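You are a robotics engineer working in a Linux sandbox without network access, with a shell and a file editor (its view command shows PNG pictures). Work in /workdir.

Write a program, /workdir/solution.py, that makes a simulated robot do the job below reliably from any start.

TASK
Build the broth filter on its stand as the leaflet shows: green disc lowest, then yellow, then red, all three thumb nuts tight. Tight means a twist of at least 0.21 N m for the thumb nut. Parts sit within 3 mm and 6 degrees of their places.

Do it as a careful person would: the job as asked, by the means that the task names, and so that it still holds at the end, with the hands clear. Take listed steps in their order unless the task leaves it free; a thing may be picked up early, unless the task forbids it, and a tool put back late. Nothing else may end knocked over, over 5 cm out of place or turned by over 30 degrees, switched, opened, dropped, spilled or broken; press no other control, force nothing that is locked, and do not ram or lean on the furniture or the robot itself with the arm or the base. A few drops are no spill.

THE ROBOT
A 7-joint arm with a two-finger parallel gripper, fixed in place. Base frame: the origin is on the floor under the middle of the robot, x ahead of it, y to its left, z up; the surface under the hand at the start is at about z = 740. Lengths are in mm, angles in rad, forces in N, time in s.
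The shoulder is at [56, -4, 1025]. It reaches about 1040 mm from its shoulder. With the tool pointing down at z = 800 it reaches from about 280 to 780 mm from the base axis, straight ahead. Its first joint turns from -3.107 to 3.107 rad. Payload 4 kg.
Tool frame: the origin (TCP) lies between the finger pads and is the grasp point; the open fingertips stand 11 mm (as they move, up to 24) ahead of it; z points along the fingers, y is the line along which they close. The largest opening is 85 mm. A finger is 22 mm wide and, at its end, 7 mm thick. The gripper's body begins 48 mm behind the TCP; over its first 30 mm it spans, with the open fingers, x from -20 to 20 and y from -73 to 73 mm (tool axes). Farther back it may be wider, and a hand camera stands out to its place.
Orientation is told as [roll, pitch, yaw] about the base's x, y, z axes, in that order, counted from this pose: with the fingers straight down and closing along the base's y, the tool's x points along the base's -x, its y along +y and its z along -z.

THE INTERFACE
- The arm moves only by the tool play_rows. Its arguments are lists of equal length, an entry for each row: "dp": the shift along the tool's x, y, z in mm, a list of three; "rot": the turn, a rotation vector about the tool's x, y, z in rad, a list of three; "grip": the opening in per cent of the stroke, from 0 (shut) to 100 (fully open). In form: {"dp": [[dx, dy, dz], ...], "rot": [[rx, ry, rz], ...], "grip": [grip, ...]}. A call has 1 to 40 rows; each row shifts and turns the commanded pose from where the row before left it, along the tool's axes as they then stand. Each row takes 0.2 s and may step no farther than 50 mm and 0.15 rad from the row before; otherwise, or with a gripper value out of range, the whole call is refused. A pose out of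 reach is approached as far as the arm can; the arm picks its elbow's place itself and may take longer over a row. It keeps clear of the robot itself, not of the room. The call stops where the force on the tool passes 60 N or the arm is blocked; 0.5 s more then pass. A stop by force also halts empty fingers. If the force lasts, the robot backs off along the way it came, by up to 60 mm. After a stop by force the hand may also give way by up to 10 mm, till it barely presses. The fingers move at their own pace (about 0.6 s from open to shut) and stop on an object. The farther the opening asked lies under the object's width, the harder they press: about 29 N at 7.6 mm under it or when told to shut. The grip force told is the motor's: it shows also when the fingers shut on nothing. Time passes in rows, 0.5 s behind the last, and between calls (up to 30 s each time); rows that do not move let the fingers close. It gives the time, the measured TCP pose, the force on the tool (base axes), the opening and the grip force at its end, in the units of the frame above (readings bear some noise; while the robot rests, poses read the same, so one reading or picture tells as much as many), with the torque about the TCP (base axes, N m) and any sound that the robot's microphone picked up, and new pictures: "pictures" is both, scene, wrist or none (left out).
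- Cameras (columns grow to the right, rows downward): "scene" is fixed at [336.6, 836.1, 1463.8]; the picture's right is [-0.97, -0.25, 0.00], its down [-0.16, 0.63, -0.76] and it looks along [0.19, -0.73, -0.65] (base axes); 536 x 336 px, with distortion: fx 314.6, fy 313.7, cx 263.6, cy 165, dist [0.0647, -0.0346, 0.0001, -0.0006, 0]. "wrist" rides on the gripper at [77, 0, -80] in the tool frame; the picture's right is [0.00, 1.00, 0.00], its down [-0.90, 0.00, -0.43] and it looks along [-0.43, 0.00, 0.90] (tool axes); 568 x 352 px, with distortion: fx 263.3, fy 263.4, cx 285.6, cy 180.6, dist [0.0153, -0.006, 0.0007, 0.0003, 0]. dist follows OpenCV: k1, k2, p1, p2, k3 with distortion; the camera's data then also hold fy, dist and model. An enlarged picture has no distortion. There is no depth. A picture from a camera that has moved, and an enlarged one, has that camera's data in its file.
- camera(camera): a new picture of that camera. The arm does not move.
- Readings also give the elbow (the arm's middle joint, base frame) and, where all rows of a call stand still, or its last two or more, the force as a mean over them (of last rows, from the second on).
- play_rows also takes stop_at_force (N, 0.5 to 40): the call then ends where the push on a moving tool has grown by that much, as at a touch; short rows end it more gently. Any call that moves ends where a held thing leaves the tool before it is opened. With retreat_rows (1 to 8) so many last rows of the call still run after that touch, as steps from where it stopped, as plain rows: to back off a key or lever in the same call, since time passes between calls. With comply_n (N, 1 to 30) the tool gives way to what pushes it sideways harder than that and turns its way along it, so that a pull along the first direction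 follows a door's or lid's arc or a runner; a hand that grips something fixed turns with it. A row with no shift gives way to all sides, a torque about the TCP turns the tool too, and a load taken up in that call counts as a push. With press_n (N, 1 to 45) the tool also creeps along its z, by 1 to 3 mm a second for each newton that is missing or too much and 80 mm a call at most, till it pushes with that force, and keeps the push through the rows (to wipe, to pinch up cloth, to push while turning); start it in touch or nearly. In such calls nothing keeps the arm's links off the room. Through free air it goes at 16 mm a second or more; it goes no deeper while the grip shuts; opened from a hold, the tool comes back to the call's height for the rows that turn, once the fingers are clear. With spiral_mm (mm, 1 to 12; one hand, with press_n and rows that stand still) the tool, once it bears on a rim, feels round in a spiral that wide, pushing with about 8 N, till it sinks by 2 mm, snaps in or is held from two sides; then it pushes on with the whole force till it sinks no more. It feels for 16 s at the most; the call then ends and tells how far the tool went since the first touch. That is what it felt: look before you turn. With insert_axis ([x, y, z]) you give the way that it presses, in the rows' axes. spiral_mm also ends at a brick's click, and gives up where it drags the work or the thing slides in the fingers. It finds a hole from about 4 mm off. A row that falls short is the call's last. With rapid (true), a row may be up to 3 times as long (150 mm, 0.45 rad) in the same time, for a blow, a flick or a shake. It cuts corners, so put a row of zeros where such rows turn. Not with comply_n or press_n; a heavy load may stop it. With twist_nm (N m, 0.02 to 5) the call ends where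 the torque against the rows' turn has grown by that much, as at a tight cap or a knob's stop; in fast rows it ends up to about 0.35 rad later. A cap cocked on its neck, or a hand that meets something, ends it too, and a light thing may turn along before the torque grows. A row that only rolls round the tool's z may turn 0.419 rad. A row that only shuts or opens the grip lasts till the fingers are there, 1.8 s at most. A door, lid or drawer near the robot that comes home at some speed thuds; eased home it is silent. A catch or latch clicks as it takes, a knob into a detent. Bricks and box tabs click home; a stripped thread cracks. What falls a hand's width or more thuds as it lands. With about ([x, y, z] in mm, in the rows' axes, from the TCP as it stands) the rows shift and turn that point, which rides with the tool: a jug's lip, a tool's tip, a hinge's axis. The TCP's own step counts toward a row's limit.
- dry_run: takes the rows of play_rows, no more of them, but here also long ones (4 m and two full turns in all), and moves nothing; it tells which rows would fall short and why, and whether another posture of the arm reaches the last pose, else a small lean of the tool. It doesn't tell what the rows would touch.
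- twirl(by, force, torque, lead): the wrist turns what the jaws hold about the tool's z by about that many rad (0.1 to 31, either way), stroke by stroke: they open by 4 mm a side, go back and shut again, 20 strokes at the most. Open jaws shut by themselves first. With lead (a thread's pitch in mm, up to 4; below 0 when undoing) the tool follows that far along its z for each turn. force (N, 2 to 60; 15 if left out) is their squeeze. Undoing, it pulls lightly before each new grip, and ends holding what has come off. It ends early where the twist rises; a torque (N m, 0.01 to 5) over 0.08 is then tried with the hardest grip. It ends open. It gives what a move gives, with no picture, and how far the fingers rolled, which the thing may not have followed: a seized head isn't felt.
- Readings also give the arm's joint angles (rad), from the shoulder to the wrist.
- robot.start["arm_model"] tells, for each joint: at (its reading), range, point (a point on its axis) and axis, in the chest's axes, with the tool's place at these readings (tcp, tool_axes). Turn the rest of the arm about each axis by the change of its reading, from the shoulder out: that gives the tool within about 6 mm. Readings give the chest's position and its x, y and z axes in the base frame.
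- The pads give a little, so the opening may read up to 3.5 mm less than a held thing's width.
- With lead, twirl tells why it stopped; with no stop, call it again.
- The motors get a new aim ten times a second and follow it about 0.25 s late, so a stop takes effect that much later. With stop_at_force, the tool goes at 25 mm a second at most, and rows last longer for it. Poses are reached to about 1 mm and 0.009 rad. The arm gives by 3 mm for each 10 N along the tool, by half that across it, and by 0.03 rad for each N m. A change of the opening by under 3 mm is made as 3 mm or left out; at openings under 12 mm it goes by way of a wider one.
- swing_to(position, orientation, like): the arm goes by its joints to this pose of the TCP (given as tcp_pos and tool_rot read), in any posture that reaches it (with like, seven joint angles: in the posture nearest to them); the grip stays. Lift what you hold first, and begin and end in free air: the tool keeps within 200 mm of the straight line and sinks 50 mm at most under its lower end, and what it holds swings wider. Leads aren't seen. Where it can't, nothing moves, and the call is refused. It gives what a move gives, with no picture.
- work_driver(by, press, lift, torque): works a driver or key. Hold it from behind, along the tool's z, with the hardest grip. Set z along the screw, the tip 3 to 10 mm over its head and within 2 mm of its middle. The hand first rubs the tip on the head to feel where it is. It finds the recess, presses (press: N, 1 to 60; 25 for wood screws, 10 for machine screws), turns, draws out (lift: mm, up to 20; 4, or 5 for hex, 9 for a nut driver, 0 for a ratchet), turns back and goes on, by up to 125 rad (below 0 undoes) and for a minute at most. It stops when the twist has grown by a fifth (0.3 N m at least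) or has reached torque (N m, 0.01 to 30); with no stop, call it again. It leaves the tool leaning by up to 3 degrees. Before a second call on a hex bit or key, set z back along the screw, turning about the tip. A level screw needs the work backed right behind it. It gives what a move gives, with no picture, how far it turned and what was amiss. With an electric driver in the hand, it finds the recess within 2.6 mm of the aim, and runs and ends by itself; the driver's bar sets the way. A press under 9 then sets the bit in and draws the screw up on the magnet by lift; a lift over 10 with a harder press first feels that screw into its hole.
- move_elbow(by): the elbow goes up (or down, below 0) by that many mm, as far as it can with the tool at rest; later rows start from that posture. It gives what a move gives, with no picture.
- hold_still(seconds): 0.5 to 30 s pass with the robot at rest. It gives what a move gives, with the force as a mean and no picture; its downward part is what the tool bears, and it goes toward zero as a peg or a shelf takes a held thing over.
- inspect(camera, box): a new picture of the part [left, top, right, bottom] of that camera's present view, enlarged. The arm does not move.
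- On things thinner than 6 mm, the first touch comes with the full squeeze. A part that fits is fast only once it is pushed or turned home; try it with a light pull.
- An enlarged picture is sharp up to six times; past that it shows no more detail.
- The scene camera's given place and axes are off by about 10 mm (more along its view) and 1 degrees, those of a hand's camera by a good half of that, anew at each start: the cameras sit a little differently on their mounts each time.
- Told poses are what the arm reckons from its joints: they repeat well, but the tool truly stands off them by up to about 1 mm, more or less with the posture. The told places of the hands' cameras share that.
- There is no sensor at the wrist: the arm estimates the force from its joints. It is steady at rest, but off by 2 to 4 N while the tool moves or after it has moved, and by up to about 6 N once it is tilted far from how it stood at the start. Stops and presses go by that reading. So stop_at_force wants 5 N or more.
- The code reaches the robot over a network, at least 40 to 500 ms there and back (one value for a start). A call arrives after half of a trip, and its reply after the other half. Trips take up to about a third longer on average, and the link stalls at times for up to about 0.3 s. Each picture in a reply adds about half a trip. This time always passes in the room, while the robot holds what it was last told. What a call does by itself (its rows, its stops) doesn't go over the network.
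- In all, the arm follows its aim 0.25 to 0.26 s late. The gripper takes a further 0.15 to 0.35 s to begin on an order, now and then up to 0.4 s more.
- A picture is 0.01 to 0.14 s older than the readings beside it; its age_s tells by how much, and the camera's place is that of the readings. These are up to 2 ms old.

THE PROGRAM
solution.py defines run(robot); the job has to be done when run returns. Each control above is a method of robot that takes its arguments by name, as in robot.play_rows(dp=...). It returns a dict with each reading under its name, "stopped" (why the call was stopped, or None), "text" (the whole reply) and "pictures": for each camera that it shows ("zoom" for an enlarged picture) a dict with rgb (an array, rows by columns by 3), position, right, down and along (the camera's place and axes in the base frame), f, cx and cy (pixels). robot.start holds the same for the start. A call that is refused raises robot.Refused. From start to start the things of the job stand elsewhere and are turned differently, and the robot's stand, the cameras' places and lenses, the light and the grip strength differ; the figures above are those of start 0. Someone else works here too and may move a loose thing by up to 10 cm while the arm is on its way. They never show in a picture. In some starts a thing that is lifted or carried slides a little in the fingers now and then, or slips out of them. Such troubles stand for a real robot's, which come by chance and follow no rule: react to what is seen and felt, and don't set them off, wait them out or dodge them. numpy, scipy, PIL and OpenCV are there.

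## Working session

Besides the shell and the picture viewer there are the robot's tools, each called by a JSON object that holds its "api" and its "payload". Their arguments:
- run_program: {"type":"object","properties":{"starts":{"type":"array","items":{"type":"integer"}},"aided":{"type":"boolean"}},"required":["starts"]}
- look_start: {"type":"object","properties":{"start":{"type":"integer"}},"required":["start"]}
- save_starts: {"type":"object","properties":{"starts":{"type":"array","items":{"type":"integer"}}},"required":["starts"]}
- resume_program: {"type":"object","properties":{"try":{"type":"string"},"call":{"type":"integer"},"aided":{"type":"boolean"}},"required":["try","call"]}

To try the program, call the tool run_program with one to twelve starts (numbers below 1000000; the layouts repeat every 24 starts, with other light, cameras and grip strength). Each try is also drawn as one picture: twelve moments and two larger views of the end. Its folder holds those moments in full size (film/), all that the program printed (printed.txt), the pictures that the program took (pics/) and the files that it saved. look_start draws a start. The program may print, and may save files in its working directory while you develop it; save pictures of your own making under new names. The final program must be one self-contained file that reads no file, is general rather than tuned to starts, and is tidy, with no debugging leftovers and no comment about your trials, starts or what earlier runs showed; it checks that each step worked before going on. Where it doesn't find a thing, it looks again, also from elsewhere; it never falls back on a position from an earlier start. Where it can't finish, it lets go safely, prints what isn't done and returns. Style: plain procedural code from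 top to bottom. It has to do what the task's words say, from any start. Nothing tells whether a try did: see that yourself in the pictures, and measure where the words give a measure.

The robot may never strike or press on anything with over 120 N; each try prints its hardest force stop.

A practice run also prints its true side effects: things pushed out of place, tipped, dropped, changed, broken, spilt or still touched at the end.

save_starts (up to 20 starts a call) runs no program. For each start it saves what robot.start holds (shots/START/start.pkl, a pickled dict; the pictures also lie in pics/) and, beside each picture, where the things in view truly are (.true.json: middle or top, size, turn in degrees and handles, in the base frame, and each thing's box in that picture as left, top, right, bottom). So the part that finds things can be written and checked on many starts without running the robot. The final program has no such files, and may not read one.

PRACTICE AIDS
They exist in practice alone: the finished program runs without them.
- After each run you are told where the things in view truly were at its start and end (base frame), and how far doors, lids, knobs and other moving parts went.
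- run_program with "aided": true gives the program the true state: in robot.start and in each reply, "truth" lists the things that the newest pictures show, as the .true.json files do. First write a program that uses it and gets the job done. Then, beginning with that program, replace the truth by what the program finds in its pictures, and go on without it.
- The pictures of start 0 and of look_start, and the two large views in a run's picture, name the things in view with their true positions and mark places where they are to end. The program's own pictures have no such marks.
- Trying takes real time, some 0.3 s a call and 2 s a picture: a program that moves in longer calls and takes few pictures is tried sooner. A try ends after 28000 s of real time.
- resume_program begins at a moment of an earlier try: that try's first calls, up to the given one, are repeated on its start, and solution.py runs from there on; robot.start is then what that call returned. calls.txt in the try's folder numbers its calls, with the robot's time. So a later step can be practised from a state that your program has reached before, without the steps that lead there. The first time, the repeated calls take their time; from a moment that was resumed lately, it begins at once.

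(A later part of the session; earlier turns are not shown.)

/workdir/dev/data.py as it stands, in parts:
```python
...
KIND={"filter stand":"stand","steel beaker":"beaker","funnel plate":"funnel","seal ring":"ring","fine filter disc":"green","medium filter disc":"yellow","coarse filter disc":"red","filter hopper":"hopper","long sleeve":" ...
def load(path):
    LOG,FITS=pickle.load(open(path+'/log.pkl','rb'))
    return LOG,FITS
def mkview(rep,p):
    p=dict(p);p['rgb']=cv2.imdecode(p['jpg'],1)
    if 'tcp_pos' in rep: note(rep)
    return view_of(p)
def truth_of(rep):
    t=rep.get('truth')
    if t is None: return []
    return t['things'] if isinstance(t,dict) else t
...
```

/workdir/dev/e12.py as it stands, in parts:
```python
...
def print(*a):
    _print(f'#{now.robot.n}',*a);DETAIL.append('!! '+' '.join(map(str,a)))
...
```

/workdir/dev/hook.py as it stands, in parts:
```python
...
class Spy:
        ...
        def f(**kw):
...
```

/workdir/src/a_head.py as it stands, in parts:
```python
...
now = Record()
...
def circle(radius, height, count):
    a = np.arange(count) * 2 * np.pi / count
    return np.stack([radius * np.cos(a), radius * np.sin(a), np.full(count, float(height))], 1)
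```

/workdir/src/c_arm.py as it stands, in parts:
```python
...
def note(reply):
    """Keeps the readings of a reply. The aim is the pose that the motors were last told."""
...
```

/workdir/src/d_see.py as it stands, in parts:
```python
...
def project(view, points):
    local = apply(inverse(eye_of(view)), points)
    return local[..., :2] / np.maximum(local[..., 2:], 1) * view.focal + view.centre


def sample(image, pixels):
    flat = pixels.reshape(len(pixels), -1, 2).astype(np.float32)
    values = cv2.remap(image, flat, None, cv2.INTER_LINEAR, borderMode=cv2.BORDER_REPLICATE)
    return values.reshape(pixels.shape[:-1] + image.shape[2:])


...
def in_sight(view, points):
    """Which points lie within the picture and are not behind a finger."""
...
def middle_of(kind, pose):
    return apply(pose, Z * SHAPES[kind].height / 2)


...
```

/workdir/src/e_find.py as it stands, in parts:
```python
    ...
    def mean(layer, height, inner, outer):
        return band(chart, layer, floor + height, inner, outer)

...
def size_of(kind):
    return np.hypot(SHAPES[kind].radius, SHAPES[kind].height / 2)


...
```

```bash
cd /workdir && ls runs/043_start39 | head -20; tail -5 runs/043_start39/printed.txt; grep -n "not in the fingers" -B4 -A12 runs/043_start39/detail.txt | tail -40 | cut -c1-230
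```

```text
calls.txt
ckpt.pkl
detail.txt
film
film.png
log.pkl
match.pkl
pics
printed.txt
solution.py
#1602 nut: the fingers met something beside the nut; trying again.
#1704 nut: the fingers met something beside the nut; trying again.
#1721 nut: the fingers met something beside the nut; trying again.
#1721 STOPPED the fingers met something beside the nut
#1725 cpu 841 calls 1726
675-   fit#414 ring q0.15 e0.16 at [-80.9, 373.7, 740.0] moved [-0.4, 0.1, 0.0] turn [0.0, 0.0, 0.0]
676-   fit#414 ring q0.14 e0.07 at [55.3, 269.6, 740.0] moved [0.8, 1.0, 0.0] turn [0.0, 0.0, 0.0]
677-   #420 t918.1 play_rows n11  p[283.7, 592.6, 1067.1] F[0.6, -1.0, 0.3] g22.7 q3=-0.211 
678-   conf ring [271.0, 584.0, 771.0] tilt 29 False
--
886-   fit#556 ring q0.58 e0.79 at [468.3, 189.9, 774.7] moved [-0.1, 0.4, 0.6] turn [0.0, 1.0, 0.0]
887-   fit#556 ring q0.60 e0.79 at [468.3, 190.0, 774.9] moved [0.0, 0.1, 0.2] turn [0.0, 0.2, 0.0]
888-!! DROP ring at [451.0, 225.0, 956.0]
889-   #557 t1221.8 play_rows n7  p[450.7, 224.8, 1080.4] F[1.1, -1.8, 0.5] g18.7 q3=-0.806 heard: thud
890:!! ring: the ring is not in the fingers; trying again.
891-   #558 t1222.7 play_rows n1  p[451.0, 224.9, 1100.5] F[1.3, -0.4, 1.0] g18.7 q3=-0.803 
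892-   #559 t1225.8 swing_to n0  p[450.6, 225.3, 1100.6] F[0.8, -0.4, 1.7] g18.7 q3=-0.019 
893-   #560 t1230.2 play_rows n18  p[466.4, 176.7, 1043.3] F[1.0, -0.1, 1.5] g18.7 q3=0.398 
894-   fit#561 ring q0.44 e0.77 at [439.5, 278.2, 740.0] moved [0.2, 1.4, 0.0] turn [0.0, 0.0, 0.0]
895-   fit#561 ring q0.17 e0.13 at [763.6, 47.7, 740.0] moved [1.3, -0.6, 0.0] turn [0.0, 0.0, 0.0]
896-   fit#561 ring q0.14 e0.12 at [217.4, 155.4, 740.0] moved [1.2, 0.2, 0.0] turn [0.0, 0.0, 0.0]
897-   fit#561 ring q0.24 e0.27 at [314.7, 69.2, 740.0] moved [0.5, 0.9, 0.0] turn [0.0, 0.0, 0.0]
898-   #563 t1240.1 play_rows n35  p[425.9, 282.9, 1044.0] F[0.8, -0.6, 2.5] g18.7 q3=-0.602 
899-   conf ring [437.0, 278.0, 749.0] tilt 0 True
900-== 9 call 564 t 1240.1
901-   #565 t1247.7 play_rows n1  p[399.9, 263.2, 1044.2] F[0.9, -0.8, 2.7] g22.0 q3=-0.62 
902-   #566 t1250.3 swing_to n0  p[399.2, 263.2, 1044.0] F[0.7, -0.8, 1.4] g22.0 q3=0.023 
--
1397-   fit#796 nut q0.48 e0.51 at [779.1, 69.9, 774.7] moved [-0.0, 0.1, -0.0] turn [0.1, 0.1, 0.0]
1398-   fit#796 nut q0.48 e0.51 at [779.0, 69.8, 774.7] moved [0.4, 0.1, 0.0] turn [-0.5, -0.4, -0.0]
1399-   fit#796 nut q0.48 e0.51 at [779.1, 69.9, 774.7] moved [0.1, 0.0, 0.0] turn [0.0, 0.0, -0.0]
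1400-   #797 t1799.0 play_rows n21  p[680.6, 138.7, 932.5] F[1.4, -1.2, 2.2] g0.0 q3=-0.077 heard: thud, thud | stopped in row 9: the held thing left the tool; the commanded pose is now the measured one
1401:!! nut: the nut is not in the fingers; trying again.
1402-   #798 t1800.3 play_rows n1  p[680.6, 138.8, 932.7] F[1.4, -1.3, 2.2] g7.9 q3=-0.077 mean force: [1.45, -1.37, 2.16] | heard: thud
1403-   #799 t1801.2 play_rows n1  p[679.9, 138.5, 952.9] F[0.1, -0.9, 1.5] g7.9 q3=-0.079 
1404-   #800 t1807.6 play_rows n28  p[681.3, 135.9, 986.0] F[0.7, -0.3, 3.7] g7.9 q3=0.517 
1405-   #804 t1812.8 swing_to n0  p[681.5, 135.7, 985.0] F[0.6, -0.6, 2.1] g7.9 q3=0.019 
1406-   #805 t1817.5 play_rows n19  p[716.2, 175.5, 1018.8] F[-0.5, -0.8, 1.8] g7.9 q3=-0.429 
1407-   conf nut [857.0, 222.0, 754.0] tilt 92 False
1408-   #807 t1820.4 swing_to n0  p[717.3, 175.1, 1018.7] F[-0.9, -1.8, 1.6] g7.9 q3=-0.012 
1409-   #808 t1821.3 play_rows n1  p[717.3, 175.2, 1019.2] F[-1.1, -1.8, 1.6] g7.9 q3=-0.014 
1410-   conf nut [855.0, 219.0, 754.0] tilt 93 False
1411-   #810 t1823.3 play_rows n4  p[608.2, 120.3, 1035.5] F[0.1, -0.4, 1.7] g7.9 q3=-0.007 
1412-   #826 t1845.3 play_rows n18  p[680.9, 138.4, 983.8] F[1.7, -0.6, 2.7] g7.9 q3=-0.435 
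1413-   #830 t1850.2 swing_to n0  p[680.3, 138.2, 984.8] F[1.2, -0.8, 2.3] g7.9 q3=-0.035 
```

```bash
cd /workdir && cat src/a_head.py | sed -n 1,100p; sed -n 1,97p src/b_parts.py
```

```text
"""Builds the broth filter on its stand, in the order of the leaflet.

Lengths are in mm, angles in rad, forces in N. A pose is a 4 x 4 matrix in the base frame.
A part's own frame lies in the middle of its underside, with z up along its axis.
"""
from collections import Counter
from itertools import chain, product
from types import SimpleNamespace as Record

import cv2
import numpy as np
from scipy.optimize import least_squares
from scipy.spatial import ConvexHull, cKDTree
from scipy.spatial.transform import Rotation

X, Y, Z = np.eye(3)
TABLE = 740.0
ROD_CIRCLE, ROD_TOP, PLATE_TOP, RECESS_FLOOR = 76.0, 268.0, 24.0, 18.0
BLOCK, BLOCK_TOP = (164.0, 124.0), 12.0
RODS = [ROD_CIRCLE * np.array([np.cos(a), np.sin(a), 0.0]) for a in np.radians([0, 120, 240])]
STROKE = 85.0

# All that the program knows at the moment: the arm's readings, the things, what is held.
now = Record()


class Trouble(Exception):
    """A step did not work out."""


class NoWay(Trouble):
    """The arm cannot get to a pose."""


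# ---------------------------------------------------------------- poses

def unit(v):
    return v / np.maximum(np.linalg.norm(v, axis=-1, keepdims=True), 1e-9)


def shift(v):
    pose = np.eye(4)
    pose[:3, 3] = v
    return pose


def turn(rotvec):
    pose = np.eye(4)
    pose[:3, :3] = cv2.Rodrigues(np.asarray(rotvec, float))[0]
    return pose


def turn_between(a, b):
    """The rotation vector, in the axes of pose a, that turns it into pose b."""
    return Rotation.from_matrix(a[:3, :3].T @ b[:3, :3]).as_rotvec()


def apply(pose, points):
    return np.asarray(points, float) @ pose[:3, :3].T + pose[:3, 3]


def inverse(pose):
    return np.linalg.inv(pose)


def heading_of(pose):
    return np.arctan2(pose[1, 0], pose[0, 0])


def tilt_of(pose):
    return np.arccos(np.clip(pose[2, 2], -1, 1))


def apart(a, b):
    """The level distance between two poses."""
    return np.linalg.norm(a[:2, 3] - b[:2, 3])


def is_near(a, b, within):
    """Whether two poses agree within so many mm, and in their turn within as many hundredths of a rad."""
    return max(np.linalg.norm(a[:3, 3] - b[:3, 3]), 100 * np.linalg.norm(turn_between(a, b))) < within


def hand_axes(heading, pitch=0.0):
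    """Fingers down and the camera's side toward heading; a pitch over 0 raises that side."""
    return turn(Z * heading) @ turn(X * np.pi) @ turn(Y * pitch)


def between(a, b, shares):
    """Poses on the straight way from a to b."""
    move, rotvec = b[:3, 3] - a[:3, 3], turn_between(a, b)
    return [shift(move * s) @ a @ turn(rotvec * s) for s in shares]


def circle(radius, height, count):
    a = np.arange(count) * 2 * np.pi / count
    return np.stack([radius * np.cos(a), radius * np.sin(a), np.full(count, float(height))], 1)


# ---------------------------------------------------------------- the parts' shapes

def turned(outline, rims, flanks=(), at=(0, 0, 0)):
    """A turned body: its (radius, height) outline, the rims and the flanks that show as edges."""
    section = np.zeros((1200, 240), np.uint8)
    cv2.fillPoly(section, [np.round(4 * np.array(outline) + [0, 8]).astype(np.int32)], 1)
    section = cv2.erode(section, np.ones((5, 5), np.uint8))
    return Record(outline=np.array(outline, float), rims=rims, flanks=flanks, section=section,
                  at=np.array(at, float))


def tube(inner, outer, low, high):
    return [(inner, low), (outer, low), (outer, high), (inner, high)]


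def ears(low, high):
    rims = [(11.5, high - 0.3), (11.5, low + 0.3), (6.2, high), (4.4, high - 1.6)]
    return [turned(tube(4.6, 11.5, low, high - 0.4), rims, at=rod) for rod in RODS]


def shape(bodies, lines=(), filling=()):
    """A part made of turned bodies, with its straight edges and a cloud of surface points."""
    cloud = [np.reshape(filling, (-1, 3))]
    for body in bodies:
        for a, b in zip(body.outline, np.roll(body.outline, -1, 0)):
            for radius, height in np.linspace(a, b, int(np.linalg.norm(b - a) / 9) + 1, endpoint=False):
                if radius > 0.8 * body.outline[:, 0].max():
                    cloud.append(body.at + circle(radius, height, max(6, int(radius * 0.8))))
    cloud = np.vstack(cloud)
    return Record(bodies=bodies, lines=lines, cloud=cloud, height=cloud[:, 2].max(),
                  radius=np.linalg.norm(cloud[:, :2], axis=1).max())


def sides(corners, height):
    return list(zip(corners + Z * height, np.roll(corners, -1, 0) + Z * height))


def arms(low, high):
    return [rod * share + unit(np.cross(Z, rod)) * aside + Z * height for rod in RODS
            for share in (0.53, 0.63, 0.73, 0.83) for aside in (-5, 5) for height in (low, high)]


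PLATE_CORNERS = np.array([[-65.0, -90, 0], [95, -90, 0], [95, 90, 0], [-65, 90, 0]])
BLOCK_CORNERS = np.array([[-1, -1, 0], [1, -1, 0], [1, 1, 0], [-1, 1, 0]]) * [*BLOCK, 0] / 2
DISC = shape([turned([(0, 10.5), (32, 10.5), (32, 0), (35, 0), (36, 1.3), (36, 24.7), (35, 26), (32, 26),
                      (32, 14), (0, 14)], [(36, 24.7), (32, 26), (36, 1.3)], [(36, 3, 23)])])
SHAPES = {
    "green": DISC, "yellow": DISC, "red": DISC,
    "sleeve": shape([turned(tube(4.8, 9, 0.4, 84.6), [(9, 84.5), (5.2, 85), (4.4, 84.2), (9, 0.5)],
                            [(9, 3, 82)])]),
    "beaker": shape([turned([(0, 0), (32, 0), (32, 82), (30, 82), (30, 2), (0, 2)],
                            [(32, 81.7), (30.8, 81.7), (32, 0.7)], [(32, 5, 78)])]),
    "ring": shape([turned([(38.5, 0), (41.5, 0), (41.5, 18), (38.5, 18), (36.6, 16), (36.6, 10.5),
                           (32, 10.5), (32, 7.5), (36.6, 7.5), (36.6, 2)],
                          [(41.5, 17.8), (41.5, 0.2), (32, 10.3), (32, 7.7)], [(41.5, 2, 16)])]),
    "washer": shape([turned(tube(4.8, 11, 0.4, 7.6), [(11, 7.5), (11, 0.5), (5.3, 8), (4.45, 7.2)],
                            [(11, 2, 6)])]),
    "nut": shape([turned([(4.5, 0), (8.5, 0), (8.5, 5), (13.7, 5), (13.7, 16), (4.5, 16)],
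                         [(13.6, 15.7), (13.6, 5.2), (5.1, 16), (4, 15), (8.5, 0.3), (5.1, 0), (4, 1)], [(13.9, 6, 15)])]),
    "funnel": shape([turned([(5.8, 0), (36, 0), (36, 25), (35, 26), (32, 26), (32, 11), (5.8, 4)],
                            [(36, 25), (31.8, 25.8), (5.8, 4), (36, 0.5)])] + ears(0, 11),
                    filling=arms(1, 10)),
    "hopper": shape([turned([(32, 0), (36, 0), (36, 30), (43, 58), (40, 58), (32, 30)],
                            [(43, 57.8), (40, 58), (36, 0.7)])] + ears(11, 22), filling=arms(12, 21)),
    "stand": shape([turned(tube(0, 4, PLATE_TOP, ROD_TOP), [(3, ROD_TOP), (4, ROD_TOP - 1.6)],
                           [(4, 60, ROD_TOP - 3)], at=rod) for rod in RODS]
                   + [turned(tube(33.5, 36, RECESS_FLOOR, PLATE_TOP - 2), [(33.5, PLATE_TOP - 2)])],
                   lines=sides(PLATE_CORNERS, 0) + sides(PLATE_CORNERS, PLATE_TOP),
                   filling=[(x, y, PLATE_TOP) for x in np.linspace(-65, 95, 15) for y in np.linspace(-90, 90, 17)]),
    "block": shape([], lines=sides(BLOCK_CORNERS, BLOCK_TOP),
                   filling=[(x, y, BLOCK_TOP) for x in np.linspace(-0.5, 0.5, 24) * BLOCK[0]
                            for y in np.linspace(-0.5, 0.5, 18) * BLOCK[1]]),
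    "peg": shape([turned(tube(0, 4, 0, 24), [])]),
    "rods": shape([turned(tube(0, 4, ROD_TOP - 90, ROD_TOP), [(3, ROD_TOP), (4, ROD_TOP - 19)],
                          [(4, ROD_TOP - 18, ROD_TOP - 2), (4, ROD_TOP - 80, ROD_TOP - 20)], at=rod) for rod in RODS]),
}
STACKED = ("green", "yellow", "red", "ring")
SYMMETRIC = STACKED + ("washer", "sleeve")
EARED = ("funnel", "hopper")
NEEDED = {"stand": 1, "sleeve": 3, "beaker": 1, "funnel": 1, "ring": 4, "green": 1, "yellow": 1, "red": 1,
          "hopper": 1, "washer": 3, "nut": 3}


def loose(kind, pose, **more):
    """A thing that lies about. One that is built in also has a seat, which is its pose in the stand's frame."""
    return Record(kind=kind, pose=pose, seat=None, tried=[], **more)


def things_of(kind):
    return [thing for thing in now.things if thing.kind == kind]


def forget(thing):
    """Drops a thing from the known ones and notes where to look for it."""
    now.things = [other for other in now.things if other is not thing]
    now.last_seen[thing.kind] = thing.pose[:3, 3] * [1, 1, 0] + Z * TABLE
```

```bash
cd /workdir && cat dev/pics.py; grep -n "conf .*True\|study\|^!!" runs/043_start39/detail.txt | tail -42 | cut -c1-150; python - <<'E'
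import cv2,glob
ims=[cv2.imread(f'/workdir/shots/{n}/pics/000_scene.png') if glob.glob(f'/workdir/shots/{n}/pics/000_scene.png') else cv2.imread(glob.glob(f'/workdir/shots/{n}/pics/*scene*.png')[0]) for n in (15,14,10,2,5,20)]
import numpy as np
cv2.imwrite('/tmp/m.png',np.vstack([np.hstack(ims[:3]),np.hstack(ims[3:])]))
E
```

```text
# python dev/pics.py cols scale RUNdir:n[:kinds] ... : picture at or before call n, with the last fits drawn
exec(open('/workdir/dev/data.py').read())
cols=int(sys.argv[1]);sc=float(sys.argv[2]);ims=[];cache={}
for a in sys.argv[3:]:
    a=a.split(':');run=a[0] if '_' in a[0] else run.split('_')[0]+'_start'+a[0] if a[0] else run;n=int(a[1])
    if run not in cache: cache={run:load('/workdir/runs/'+run)}
    LOG,FITS=cache[run];v=None
    for m,name,kw,rep,pics in LOG:
        if 'tcp_pos' in rep: note(rep)
        if pics and m<=n: last=(m,rep,pics,now.pose,now.gap)
    m,rep,pics,now.pose,now.gap=last
    v=mkview(rep,list(pics.values())[-1]);k=sc*min(568/v.rgb.shape[1],352/v.rgb.shape[0]);im=cv2.resize(v.rgb[...,::-1],None,fx=k,fy=k,interpolation=cv2.INTER_AREA);im=(255*(im/255.)**0.7).astype('u1')
    for kind in {f[1] for f in FITS if f[0]==m and f[1]!='conf'}:
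        f=[f for f in FITS if f[1]==kind and f[0]==m][-1];now.mount=f[5]
        P,_=edges_of(kind,f[3],v)
        for u in project(v,apply(f[3],P))[::2]: cv2.circle(im,tuple(np.round((u+.5)*k-.5).astype(int).tolist()),0 if sc<.9 else 1,(0,0,255) if kind!='red' else (0,255,0),-1)
    cv2.putText(im,run.split('start')[1]+':'+str(m),(5,16),0,.5,(0,255,255),1)
    c=np.zeros((int(352*sc)+1,int(568*sc)+1,3),'u1');c[:im.shape[0],:im.shape[1]]=im[:c.shape[0],:c.shape[1]];ims.append(c)
while len(ims)%cols: ims.append(ims[0]*0)
cv2.imwrite('/tmp/m.png',np.vstack([np.hstack(ims[i:i+cols]) for i in range(0,len(ims),cols)]))
290:   conf beaker [351.0, 636.0, 781.0] tilt 0 True
392:!! ring: the ring is not in the fingers; trying again.
423:   conf ring [329.0, 311.0, 765.0] tilt 24 True
432:   study ring [328.2, 311.1, 764.6] tilt 24 True true [([326.0, 311.0, 764.0], [734.0, 795.0], 157)]
583:!! ring: the ring is not in the fingers; trying again.
621:!! ring: the ring is not where it was; trying again.
635:   conf ring [259.0, 570.0, 765.0] tilt 17 True
658:   study ring [250.3, 564.8, 749.0] tilt 0 True true [([248.0, 565.0, 749.0], [740.0, 758.0], 0)]
666:!! ring: the ring is not in the fingers; trying again.
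686:   conf ring [270.0, 587.0, 761.0] tilt 17 True
693:   conf ring [243.0, 563.0, 753.0] tilt 4 True
701:   study ring [246.8, 568.2, 749.0] tilt 0 True true [([240.0, 564.0, 749.0], [740.0, 758.0], 0)]
805:   study ring [314.7, 547.1, 749.0] tilt 0 False true [([410.0, 430.0, 876.0], [867.0, 885.0], 180)]
806:!! ring: what looked like the ring is none; trying again.
823:   conf ring [547.0, 422.0, 765.0] tilt 23 True
829:   study ring [548.9, 421.5, 761.2] tilt 20 True true [([547.0, 422.0, 762.0], [737.0, 788.0], 20)]
888:!! DROP ring at [451.0, 225.0, 956.0]
890:!! ring: the ring is not in the fingers; trying again.
899:   conf ring [437.0, 278.0, 749.0] tilt 0 True
1196:!! washer: the washer had shifted in the fingers; trying again.
1401:!! nut: the nut is not in the fingers; trying again.
1487:!! nut: no nut was found; trying again.
1529:   conf nut [818.0, 268.0, 754.0] tilt 92 True
1536:   study nut [813.7, 252.2, 749.4] tilt 90 True true []
1540:!! nut: the nut is not where it was; trying again.
1600:!! nut: no nut was found; trying again.
1609:   conf nut [769.0, 537.0, 756.0] tilt 112 True
1616:   study nut [765.4, 525.3, 773.1] tilt 102 True true []
1628:!! nut: the fingers met something beside the nut; trying again.
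1643:   study nut [759.2, 550.9, 755.2] tilt 98 True true []
1652:!! nut: the nut is not where it was; trying again.
1655:!! nut: the arm was stopped on its way (stopped in row 3: the held thing left the tool; the commanded pose is now the measured one); trying again
1673:   conf nut [816.0, 373.0, 754.0] tilt 79 True
1681:   study nut [811.3, 377.9, 758.1] tilt 80 True true []
1695:!! nut: the fingers met something beside the nut; trying again.
1739:   conf nut [852.0, 380.0, 754.0] tilt 78 True
1745:   study nut [850.0, 381.1, 757.4] tilt 79 True true []
1756:!! nut: the fingers met something beside the nut; trying again.
1767:   study nut [854.1, 382.3, 759.4] tilt 80 True true []
1777:!! nut: the fingers met something beside the nut; trying again.
1778:!! STOPPED the fingers met something beside the nut
1783:!! cpu 841 calls 1726
```

View /tmp/m.png

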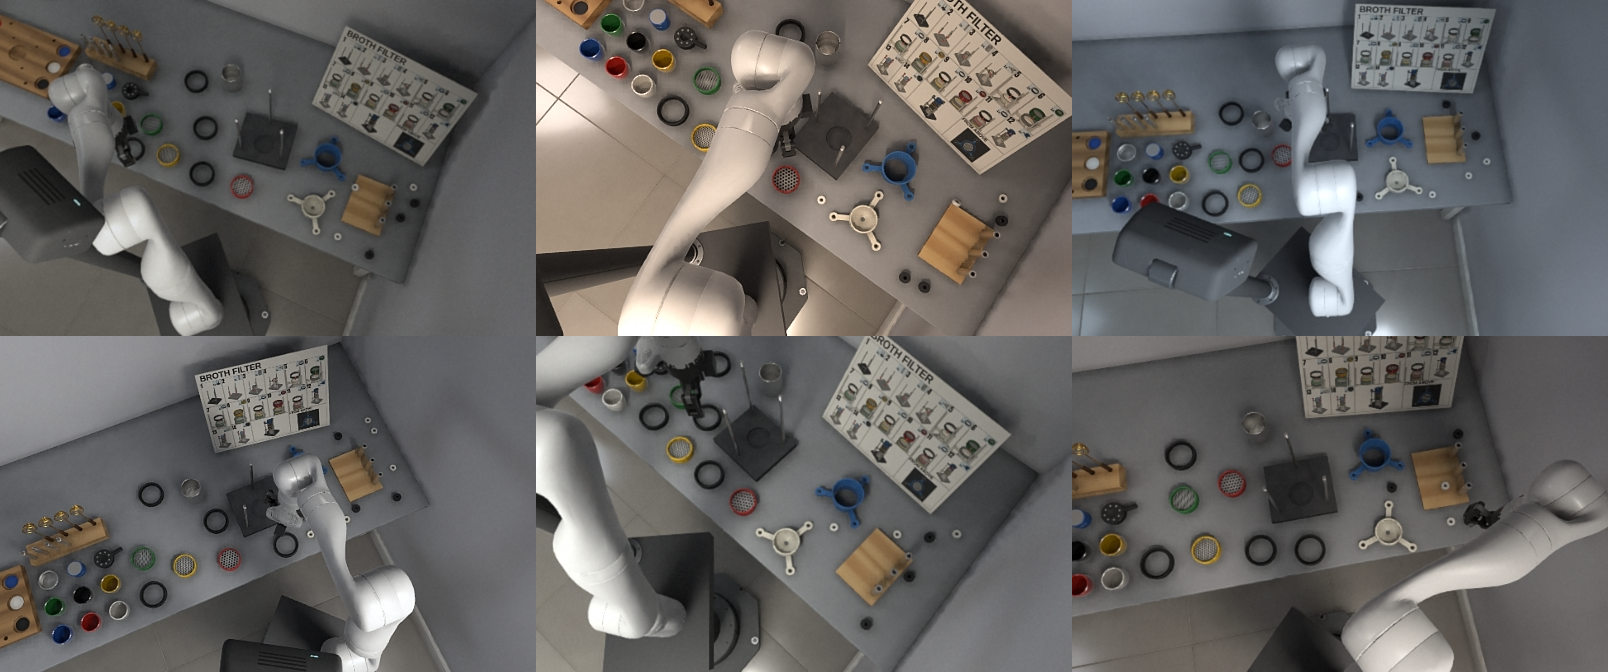

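```bash
cd /workdir && cat dev/data.py dev/state.py; sed -n 1,95p src/d_see.py; grep -n "conf nut .*True" -B1 runs/043_start39/detail.txt | cut -c1-60 | head -20
```

```text
import pickle,glob,sys,numpy as np,cv2
sys.path.insert(0,'/workdir')
src=''.join(open(f).read() for f in sorted(glob.glob('/workdir/src/*.py')))
exec(compile(src,'src','exec'))
now.doubt=0.8;now.slopes=[];now.things=[];now.held=None
KIND={"filter stand":"stand","steel beaker":"beaker","funnel plate":"funnel","seal ring":"ring","fine filter disc":"green","medium filter disc":"yellow","coarse filter disc":"red","filter hopper":"hopper","long sleeve":"sleeve","thick washer":"washer","thumb nut":"nut"}
def load(path):
    LOG,FITS=pickle.load(open(path+'/log.pkl','rb'))
    return LOG,FITS
def mkview(rep,p):
    p=dict(p);p['rgb']=cv2.imdecode(p['jpg'],1)
    if 'tcp_pos' in rep: note(rep)
    return view_of(p)
def truth_of(rep):
    t=rep.get('truth')
    if t is None: return []
    return t['things'] if isinstance(t,dict) else t
def survey(s):
    path=[p for r in('008','009','010') for p in glob.glob(f'/workdir/runs/{r}_start{s}')][0]
    LOG,_=load(path);views=[];zooms=[];T=[];start=None
    now.mount=np.eye(4)
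    for n,name,kw,rep,pics in LOG:
        if 'tcp_pos' in rep: note(rep)
        for t in truth_of(rep):
            if not any(t['name']==u['name'] and np.linalg.norm(np.array(t['centre'])-u['centre'])<5 for u in T): T.append(t)
        if name=='start': start=(rep,pics);learn_arm(rep)
        if name=='camera': views.append(mkview(rep,pics['wrist']))
        if name=='inspect': zooms.append(mkview(rep,pics['zoom']))
    return views,zooms,T,start
def true_pose(t):
    k=KIND[t['name']];c=np.array(t['centre'],float);a=np.radians(t['yaw']+90)
    if k in('funnel','hopper'):
        # bbox centre is 19 mm toward the ear at yaw+90
        c=c-19*np.array([np.cos(a),np.sin(a),0])
    if k=='stand': c=c-15*np.array([np.cos(a),np.sin(a),0])
    c[2]=t['foot_top_z'][0]
    return k,shift(c)@turn(Z*a)
learn_arm(pickle.load(open('/workdir/shots/0/start.pkl','rb')))
exec(open('/workdir/dev/data.py').read())
def state(run,label,k=0):
    C=pickle.load(open(f'/workdir/runs/{run}/ckpt.pkl','rb'))
    for n,b in C.items():
        l,d=pickle.loads(b)
        if l==label:
            if k==0: vars(now).update(d);now.slopes=[];return n
            k-=1

# ---------------------------------------------------------------- pictures and edge fitting

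CAMERA = shift([77, 0, -80]) @ turn(-Y * 0.4423) @ turn(Z * np.pi / 2)


def covers():
    """The parts that may hide others: the held one and those that are built in."""
    return [(t.kind, now.pose @ now.in_hand if t is now.held else t.pose) for t in now.things
            if t is now.held or t.seat is not None]


def view_of(picture):
    """An undistorted picture with its camera's data."""
    focal = np.array([picture["f"], picture.get("fy", picture["f"])])
    centre = np.array([picture["cx"], picture["cy"]]) - 0.5
    rgb = np.asarray(picture["rgb"])
    if picture.get("dist") is not None:
        lens = np.array([[focal[0], 0, centre[0]], [0, focal[1], centre[1]], [0, 0, 1]])
        maps = cv2.initUndistortRectifyMap(lens, np.array(picture["dist"], float), None, lens,
                                           rgb.shape[1::-1], cv2.CV_32FC1)
        rgb = cv2.remap(rgb, *maps, cv2.INTER_LINEAR, borderMode=cv2.BORDER_REPLICATE)
    told = shift(picture["position"])
    told[:3, :3] = Rotation.from_matrix(np.array([picture[k] for k in ("right", "down", "along")]).T).as_matrix()
    return Record(rgb=rgb, tone=np.log(rgb.astype(np.float32) + 20), focal=focal, centre=centre, told=told,
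                  tool=now.pose, gap=now.gap, covers=covers())


def eye_of(view):
    """The true pose of a view's camera."""
    return view.told @ now.mount


def project(view, points):
    local = apply(inverse(eye_of(view)), points)
    return local[..., :2] / np.maximum(local[..., 2:], 1) * view.focal + view.centre


def sample(image, pixels):
    flat = pixels.reshape(len(pixels), -1, 2).astype(np.float32)
    values = cv2.remap(image, flat, None, cv2.INTER_LINEAR, borderMode=cv2.BORDER_REPLICATE)
    return values.reshape(pixels.shape[:-1] + image.shape[2:])


def photo():
    return view_of(now.robot.camera(camera="wrist")["pictures"]["wrist"])


def close_up(points, margin):
    """An enlarged picture of the points, with a margin in mm around them."""
    rows, columns = now.lens.rgb.shape[:2]
    local = apply(inverse(now.pose @ CAMERA @ now.mount), points)
    local = local[local[:, 2] > 30]
    if len(local) == 0:
        return photo()
    pixels = local[:, :2] / local[:, 2:] * now.lens.focal + now.lens.centre
    low, high = pixels.min(0), pixels.max(0)
    half = np.maximum((high - low) / 2 + margin * now.lens.focal / local[:, 2].min(), [45, 28])
    box = np.r_[np.maximum((low + high) / 2 - half, 0), np.minimum((low + high) / 2 + half, [columns, rows])]
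    if min(box[2:] - box[:2]) < 20:
        return photo()
    return view_of(now.robot.inspect(camera="wrist", box=[int(b) for b in box])["pictures"]["zoom"])


def in_sight(view, points):
    """Which points lie within the picture and are not behind a finger."""
    pixels = project(view, points)
    seen = np.all((pixels > 3) & (pixels < np.array(view.rgb.shape[1::-1]) - 4), axis=-1)
    to_tool = inverse(view.tool)
    eye = apply(to_tool, eye_of(view)[:3, 3])
    rays = apply(to_tool, points) - eye + 1e-9
    for low, high in finger_outline(view.gap):
        a, b = (low - now.doubt - eye) / rays, (high + now.doubt - eye) / rays
        seen &= np.minimum(a, b).max(-1) > np.minimum(np.maximum(a, b).min(-1), 1)
    return seen


def is_hidden(points, eye, part):
    """Which points lie behind a part as seen from eye, all in the part's frame."""
    hidden = np.zeros(len(points), bool)
    rays = unit(eye - points)
    for body in part.bodies:
        (_, low), (radius, high) = body.outline.min(0), body.outline.max(0)
        middle, reach = body.at + Z * (low + high) / 2, np.hypot(radius, (high - low) / 2)
        nearest = ((middle - points) * rays).sum(1)
        close = (np.linalg.norm(points + nearest[:, None] * rays - middle, axis=1) < reach) & (nearest > -reach)
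        depths = np.maximum(nearest[close, None] - reach, 0.6) + np.arange(0, 2 * reach, 1.2)
        way = points[close, None] + rays[close, None] * depths[..., None] - body.at
        column = np.minimum(4 * np.linalg.norm(way[..., :2], axis=-1), 239)
        row = np.clip(4 * way[..., 2] + 8, 0, 1199)
        hidden[close] |= body.section[np.round(row).astype(int), np.round(column).astype(int)].any(1)
    return hidden


def edges_of(kind, pose, view):
146-   conf washer [625.0, 185.0, 755.0] tilt 0 True
147:   conf nut [577.0, -25.0, 748.0] tilt 0 True
148-   conf washer [801.0, 119.0, 743.0] tilt 0 True
149:   conf nut [779.0, 71.0, 748.0] tilt 0 True
--
152-   #68 t162.0 play_rows n4  p[641.8, 38.2, 1034.1] F[0.5
153:   conf nut [716.0, 44.0, 748.0] tilt 0 True
--
1528-   #1153 t2352.8 play_rows n1  p[684.0, 213.5, 1020.4] 
1529:   conf nut [818.0, 268.0, 754.0] tilt 92 True
--
1608-   #1469 t2816.3 play_rows n1  p[658.5, 447.2, 1025.6] 
1609:   conf nut [769.0, 537.0, 756.0] tilt 112 True
--
1672-   #1581 t2995.0 play_rows n8  p[740.5, 336.5, 1047.5] 
1673:   conf nut [816.0, 373.0, 754.0] tilt 79 True
--
1738-   #1688 t3170.2 play_rows n8  p[703.5, 427.3, 1018.9] 
1739:   conf nut [852.0, 380.0, 754.0] tilt 78 True
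```

```bash
cd /workdir && cat > dev/t_bg.py <<'E'
# background tone round confirmed finds
exec(open('/workdir/dev/data.py').read())
import os
for path in sorted(glob.glob('/workdir/runs/'+sys.argv[1])):
    LOG,FITS=load(path);out=[]
    photos={}
    for m,name,kw,rep,pics in LOG:
        if 'tcp_pos' in rep: note(rep)
        if name=='camera': photos[m]=(rep,pics,now.pose,now.gap)
    mount=[f for f in FITS if f[1]!='conf'][-1][5];now.mount=mount
    for n,tag,kind,pose,ok in [f for f in FITS if f[1]=='conf']:
        if not ok: continue
        m=max(k for k in photos if k<=n);rep,pics,now.pose,now.gap=photos[m];v=mkview(rep,pics['wrist'])
        now.table_tone=np.median(np.log(v.rgb[::4,::4].reshape(-1,3)+6.0),axis=0)
        mid=middle_of(kind,pose);P=np.vstack([mid+circle(size_of(kind)+d,0,24) for d in (10,20,30)]);P=P[in_sight(v,P)]
        if len(P)<12: continue
        t=np.median(sample(np.log(v.rgb.astype(np.float32)+6),project(v,P)),axis=0)-now.table_tone
        T=[u for l in LOG if abs(l[0]-n)<8 for u in truth_of(l[3]) if KIND.get(u['name'])==kind and np.linalg.norm(np.array(u['centre'])-mid)<25]
        if t.mean()>0.12 or not T: out.append(f"{'T' if T else '?'}{kind}#{n} L{t.mean():.2f} h{t[0]-t[1]:.2f},{t[1]-t[2]:.2f}")
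    print(os.path.basename(path),' | '.join(out))
E
python dev/t_bg.py '043*'; python dev/pics.py 4 0.6 043_start39:1154 :1470 :1582 :1689
```

```text
043_start34 Twasher#59 L0.22 h-0.01,-0.02 | ?washer#60 L-0.04 h-0.01,-0.04 | ?nut#61 L-0.17 h-0.01,-0.03 | ?nut#62 L-0.20 h-0.00,-0.02 | ?nut#176 L0.24 h-0.01,-0.03 | ?sleeve#393 L-0.04 h0.03,-0.01 | ?sleeve#565 L0.08 h0.01,0.07 | ?sleeve#697 L0.10 h0.01,0.01 | ?sleeve#894 L-0.11 h0.18,-0.02 | ?sleeve#1267 L0.32 h0.02,0.05 | ?sleeve#1437 L0.34 h0.03,0.02 | ?sleeve#1632 L0.05 h0.07,0.02 | ?sleeve#1813 L-0.24 h0.02,0.10 | ?sleeve#2005 L0.01 h-0.00,-0.02
043_start37 Twasher#59 L0.14 h0.00,0.06 | ?washer#60 L0.29 h0.00,0.00 | Twasher#61 L0.27 h0.00,0.00 | ?nut#62 L0.08 h0.21,0.34 | ?nut#66 L-0.04 h0.01,0.02 | ?nut#74 L-0.20 h-0.01,-0.01
043_start38 ?nut#56 L0.14 h-0.02,-0.01 | ?nut#57 L0.05 h-0.02,-0.01 | ?nut#60 L-0.22 h-0.01,-0.03
043_start39 ?washer#58 L0.20 h-0.00,-0.01 | ?nut#60 L0.11 h-0.00,-0.01 | ?nut#62 L-0.23 h-0.02,-0.02 | ?nut#69 L-0.17 h-0.01,-0.01 | Tring#564 L0.19 h-0.01,-0.05 | ?nut#1154 L-0.17 h0.01,-0.02 | ?nut#1470 L-0.12 h0.02,0.02 | ?nut#1582 L0.21 h0.04,0.05 | ?nut#1689 L0.22 h0.03,0.03
043_start41 ?washer#56 L-0.06 h-0.02,-0.02 | ?nut#57 L-0.07 h0.21,0.29 | ?nut#58 L-0.14 h-0.03,0.00 | ?nut#59 L-0.22 h-0.02,-0.01 | Twasher#160 L0.21 h-0.02,-0.01 | Tsleeve#251 L0.13 h-0.01,-0.01
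043_start42 ?nut#60 L0.16 h-0.01,0.02 | ?nut#61 L0.03 h-0.01,-0.01 | ?nut#62 L-0.10 h-0.01,0.00 | ?washer#68 L0.06 h-0.01,-0.02
043_start43 ?washer#52 L0.13 h-0.02,-0.02 | ?nut#53 L0.23 h-0.01,0.04 | ?nut#55 L0.30 h-0.02,-0.02 | ?nut#56 L-0.16 h-0.02,-0.02 | Tfunnel#156 L0.26 h-0.02,-0.05
043_start44 Twasher#50 L0.13 h-0.02,0.01 | ?washer#51 L0.09 h0.22,0.36 | ?nut#53 L0.08 h-0.02,-0.01 | ?nut#54 L0.08 h-0.03,-0.01 | ?nut#67 L-0.21 h-0.02,-0.04
043_start45 ?nut#49 L0.20 h0.00,-0.02 | ?washer#51 L-0.09 h-0.01,-0.05 | ?nut#52 L0.15 h0.22,0.33 | ?nut#54 L-0.07 h-0.02,-0.02
043_start47 ?washer#54 L-0.16 h-0.02,-0.06 | ?nut#55 L-0.08 h-0.01,-0.05 | ?nut#56 L-0.22 h-0.01,-0.05 | ?nut#57 L-0.24 h-0.02,-0.06 | ?nut#369 L-0.08 h-0.03,-0.03 | ?nut#513 L0.11 h-0.01,-0.03 | ?nut#565 L0.12 h-0.00,-0.05
```

View /tmp/m.png

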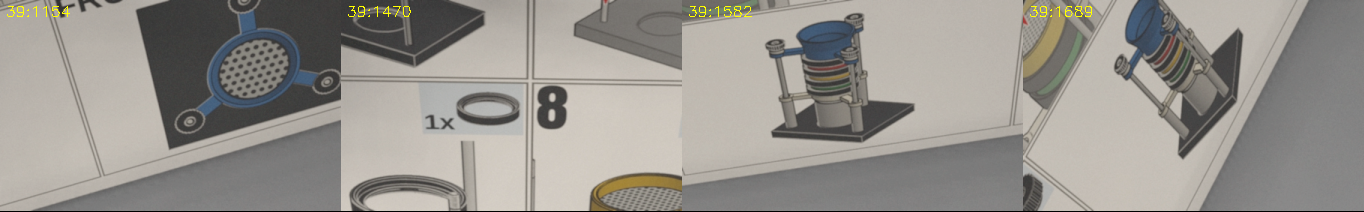

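```bash
cd /workdir && cat dev/t_study.py; sed -n 95,273p src/d_see.py
```

```text
# replay study() from logs: python dev/t_study.py 'RUN*'
exec(open('/workdir/dev/data.py').read())
import time,re,os
now.doubt=1.5
for path in sorted(glob.glob('/workdir/runs/'+sys.argv[1])):
    if not os.path.exists(path+'/log.pkl'): continue
    LOG,FITS=load(path);C=pickle.load(open(path+'/ckpt.pkl','rb'));L=open(path+'/detail.txt').read().split('\n')
    for i,l in enumerate(L):
        if l.startswith('   study'):
            kind=l.split()[1];n=int(re.match(r'\s+fit#(\d+)',L[i-1]).group(1)) if 'fit#' in L[i-1] else None
            if n is None or len(sys.argv)>2 and kind not in sys.argv[2:]: continue
            vars(now).update(pickle.loads(C[max([k for k in C if k<=n] or [min(C)])])[1]);now.slopes=[]
            f=[f for f in FITS if f[0]==n and f[1]==kind][-1];mid=middle_of(kind,f[3])
            conf=[c for c in FITS if c[1]=='conf' and c[2]==kind and c[0]<n and np.linalg.norm(middle_of(kind,c[3])-mid)<30]
            V=[];T=[]
            for m,name,kw,rep,pics in LOG:
                if 'tcp_pos' in rep: note(rep)
                if pics and n-7<=m<=n and name=='inspect': V.append(mkview(rep,list(pics.values())[-1]));T=truth_of(rep) or T
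            V=V[-3:];it=iter(V);outlooks=lambda *a:V;visits=lambda a:a;close_up=lambda *a:next(it)
            t=loose(kind,conf[-1][3] if conf else f[2]);t0=time.time();ok=study(t)
            T=[u for u in T if KIND.get(u['name'])==kind and np.linalg.norm(u['centre']-mid)<45]
            print(path[14:],n,kind,ok,'was',mid.round(1),round(np.degrees(tilt_of(f[3]))),'now',middle_of(kind,t.pose).round(1),round(np.degrees(tilt_of(t.pose))),'true',[(u['centre'],u['tilt']) for u in T[:1]],'%.1fs'%(time.time()-t0))
def edges_of(kind, pose, view):
    """Points on the edges of a part that a view shows, and the edges' directions, in the part's frame."""
    part = SHAPES[kind]
    eye = apply(inverse(pose), eye_of(view)[:3, 3])
    points, tangents = [], []
    for body in part.bodies:
        for radius, height in body.rims:
            rim = circle(radius, height, int(16 + 1.8 * radius))
            points.append(body.at + rim)
            tangents.append(unit(np.cross(Z, rim)))
        toward = (eye - body.at) * [1, 1, 0]
        for radius, low, high in body.flanks:
            cosine = radius / max(np.linalg.norm(toward), 1e-9)
            for side in (-1, 1) if cosine < 0.8 else ():
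                out = radius * apply(turn(Z * side * np.arccos(cosine)), unit(toward))
                heights = np.linspace(low, high, int(2 + min(22, (high - low) / 2.5)))
                points.append(body.at + out + heights[:, None] * Z)
                tangents.append(np.tile(Z, (len(heights), 1)))
    for a, b in part.lines:
        if a[2] > 0 or np.cross(b - a, Z) @ (eye - a) > 0:
            points.append(np.linspace(a, b, 32)[1:-1])
            tangents.append(np.tile(unit(b - a), (30, 1)))
    points, tangents = np.vstack(points), np.vstack(tangents)
    seen = in_sight(view, apply(pose, points))
    points, tangents = points[seen], tangents[seen]
    others = [(k, p) for k, p in view.covers if k != kind or np.linalg.norm(p[:3, 3] - pose[:3, 3]) > 16]
    for other, other_pose in [(kind, pose)] + others:
        into = inverse(other_pose) @ pose
        seen = ~is_hidden(apply(into, points), apply(into, eye), SHAPES[other])
        points, tangents = points[seen], tangents[seen]
    return points, tangents


def across_edges(view, points, tangents):
    """Directions across edges as a view sees them, and the size of a pixel there."""
    rays = points - eye_of(view)[:3, 3]
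    return unit(np.cross(tangents, rays)), np.median(rays @ eye_of(view)[:3, 2]) / view.focal[0]


def slopes_of(view, sigma):
    """How a picture's tone changes to the right and downward, when it is blurred by about sigma pixels."""
    sigma = 1.25 ** round(np.log(max(1.0, sigma)) / np.log(1.25))
    for other, other_sigma, slopes in now.slopes:
        if other is view and other_sigma == sigma:
            return slopes
    tone = cv2.GaussianBlur(view.tone, (0, 0), sigma)
    slopes = [cv2.Sobel(tone, cv2.CV_32F, dx, 1 - dx, ksize=1) * sigma for dx in (1, 0)]
    now.slopes = now.slopes[-4:] + [(view, sigma, slopes)]
    return slopes


def edge_matches(view, kind, pose, trials, blur):
    """For trial poses near a pose: how well each point of a part's edges lies on the picture's, and how they run."""
    points, tangents = edges_of(kind, pose, view)
    if len(points) < 12:
        return np.zeros((len(trials), 1)), np.ones((len(trials), 1, 2))
    keep = slice(None, None, len(points) // 220 + 1)
    points, tangents = points[keep], tangents[keep]
    pixel = across_edges(view, apply(pose, points), tangents @ pose[:3, :3].T)[1]
    slopes = slopes_of(view, blur / pixel)
    world = points @ trials[:, :3, :3].transpose(0, 2, 1) + trials[:, None, :3, 3]
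    pixels = project(view, world)
    along = unit(project(view, world + 0.1 * tangents @ trials[:, :3, :3].transpose(0, 2, 1)) - pixels)
    du, dv = (sample(slope, pixels) for slope in slopes)
    crossing = np.sqrt(((du * along[..., 1:] - dv * along[..., :1]) ** 2).mean(-1))
    lengthwise = np.sqrt(((du * along[..., :1] + dv * along[..., 1:]) ** 2).mean(-1))
    return np.maximum(crossing - lengthwise, 0) / (crossing + 0.05), along


def edge_scores(view, kind, pose, trials, blur):
    return edge_matches(view, kind, pose, trials, blur)[0].mean(1)


def edge_score(view, kind, pose):
    """How well a part's edges lie on a picture's: about 0.6 where it is there, and 0.2 where it is not."""
    return edge_scores(view, kind, pose, pose[None], 0.35)[0]


def certainty(view, kind, pose):
    """How well those edges of a part fit that run the way in which they fit worst: a mere line scores nothing."""
    (matches,), (along,) = edge_matches(view, kind, pose, pose[None], 0.4)
    weights = (along @ circle(1, 0, 12)[:6, :2].T) ** 8 + 1e-9
    return (matches @ weights / weights.sum(0)).min()


def best_shift(view, kind, pose, reach, axes=(X, Y)):
    """The pose, shifted along two axes by up to reach, at which a part's edges fit best; the nearer the likelier."""
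    step = max(0.5, reach / 14)
    while True:
        grid = np.arange(-np.ceil(reach / step), np.ceil(reach / step) + 1) * step
        shifts = np.array([a * axes[0] + b * axes[1] for a in grid for b in grid])
        trials = np.array([shift(s) @ pose for s in shifts])
        scores = edge_scores(view, kind, pose, trials, 0.55 * step)
        pose = trials[(scores * (1 - 0.06 * np.linalg.norm(shifts, axis=1) / reach)).argmax()]
        if step <= 0.5:
            return pose
        reach, step = 1.5 * step, max(0.5, step / 2.5)


def middle_of(kind, pose):
    return apply(pose, Z * SHAPES[kind].height / 2)


def rested(kind, poses, floor):
    """Poses raised or lowered till the part just touches a level floor."""
    poses, up = np.array(poses), np.array(poses)[..., 2, :3]
    slant = np.hypot(up[..., :1], up[..., 1:2])
    lows = [up @ body.at + (up[..., 2:] * body.outline[:, 1] - slant * body.outline[:, 0]).min(-1)
            for body in SHAPES[kind].bodies]
    poses[..., 2, 3] = floor - np.min(lows, axis=0)
    return poses


def home_in(views, kind, pose, frame, spreads, floor=None):
    """Tries poses scattered ever more closely round the best so far, along and about the axes of frame."""
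    scatter = np.random.default_rng(0).normal(size=(240, 6)) * spreads
    scatter[0], half, axes = 0, Z * SHAPES[kind].height / 2, frame[:3, :3]
    while True:
        trials = np.tile(np.eye(4), (len(scatter), 1, 1))
        trials[:, :3, :3] = Rotation.from_rotvec(scatter[:, 3:] @ axes.T).as_matrix() @ pose[:3, :3]
        trials[:, :3, 3] = middle_of(kind, pose) + scatter[:, :3] @ axes.T - trials[:, :3, :3] @ half
        trials = trials if floor is None else rested(kind, trials, floor)
        spread = scatter[:, :3].std(0).max()
        scores = np.mean([edge_scores(view, kind, pose, trials, 0.2 + 0.5 * spread) for view in views], axis=0)
        pose, scatter = trials[scores.argmax()], -0.68 * scatter
        if spread < 0.35:
            return pose, scores.max()


def edge_offsets(view, kind, pose, window):
    """For points on a part's edges: the way across, how far off the picture's edge is, and a weight."""
    points, tangents = edges_of(kind, pose, view)
    if len(points) < 12:
        return np.zeros((0, 3)), np.zeros((0, 3)), np.zeros(0), np.zeros(0)
    points, tangents = apply(pose, points), tangents @ pose[:3, :3].T
    across, pixel = across_edges(view, points, tangents)
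    window = max(window, 1.5 * pixel)
    steps = np.arange(-np.ceil(4 * window / pixel) - 2, np.ceil(4 * window / pixel) + 3) * pixel / 2
    grid = (points[:, None, None] + across[:, None, None] * steps[:, None, None]
            + tangents[:, None, None] * (np.arange(-2, 3) * 1.2 * pixel)[:, None])
    profile = sample(cv2.GaussianBlur(view.tone, (0, 0), 0.9), project(view, grid)).mean(2)
    slope = np.sqrt(((profile[:, 2:] - profile[:, :-2]) ** 2).mean(-1))
    left, middle, right = slope[:, :-2], slope[:, 1:-1], slope[:, 2:]
    peaks = np.where((middle >= left) & (middle > right), middle, 0)
    pick = (np.sqrt(peaks) * np.exp(-0.5 * (steps[2:-2] / window) ** 2)).argmax(1)
    left, middle, right, peak = (a[np.arange(len(pick)), pick] for a in (left, middle, right, peaks))
    offsets = steps[2:-2][pick] + pixel / 4 * np.clip((left - right) / np.minimum(left - 2 * middle + right, -1e-9), -1, 1)
    weights = peak ** 2 / (peak ** 2 + 0.015 ** 2) / (1 + (offsets / (0.6 * window)) ** 2) ** 2
    return points, across, offsets, weights


def fit(views, kind, pose, freedom, frame=None, mount_freedom=None):
    """Draws a part's pose onto the edges in views. Returns it and the share of its edges that fit.

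    freedom tells how far it may plausibly shift along and turn about the axes of frame.
    With mount_freedom, the camera's place on the hand is corrected as well.
    """
    frame = shift(pose[:3, 3]) if frame is None else frame
    scale = np.r_[freedom, np.zeros(6) if mount_freedom is None else mount_freedom]
    total = np.zeros(12)
    for window in (1.2, 0.9, 0.6, 0.45, 0.35, 0.35):
        normal, target, shares = np.eye(12), -total, []
        for view in views:
            points, across, offsets, weights = edge_offsets(view, kind, pose, window)
            rows = []
            for sign, axes in ((1, frame), (-1, eye_of(view))):
                way = across @ axes[:3, :3]
                rows += [sign * way, sign * np.cross(apply(inverse(axes), points), way)]
            rows = np.hstack(rows) * scale / 0.6
            normal += rows.T @ (rows * weights[:, None])
            target = target + rows.T @ (offsets / 0.6 * weights)
            shares.append(weights.mean() if len(weights) else 0.0)
        step = np.linalg.solve(normal, target)
        total += step
        step = step * scale
        pose = frame @ shift(step[:3]) @ turn(step[3:6]) @ inverse(frame) @ pose
        now.mount = now.mount @ shift(step[6:9]) @ turn(step[9:])
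    return pose, float(np.mean(shares))
```

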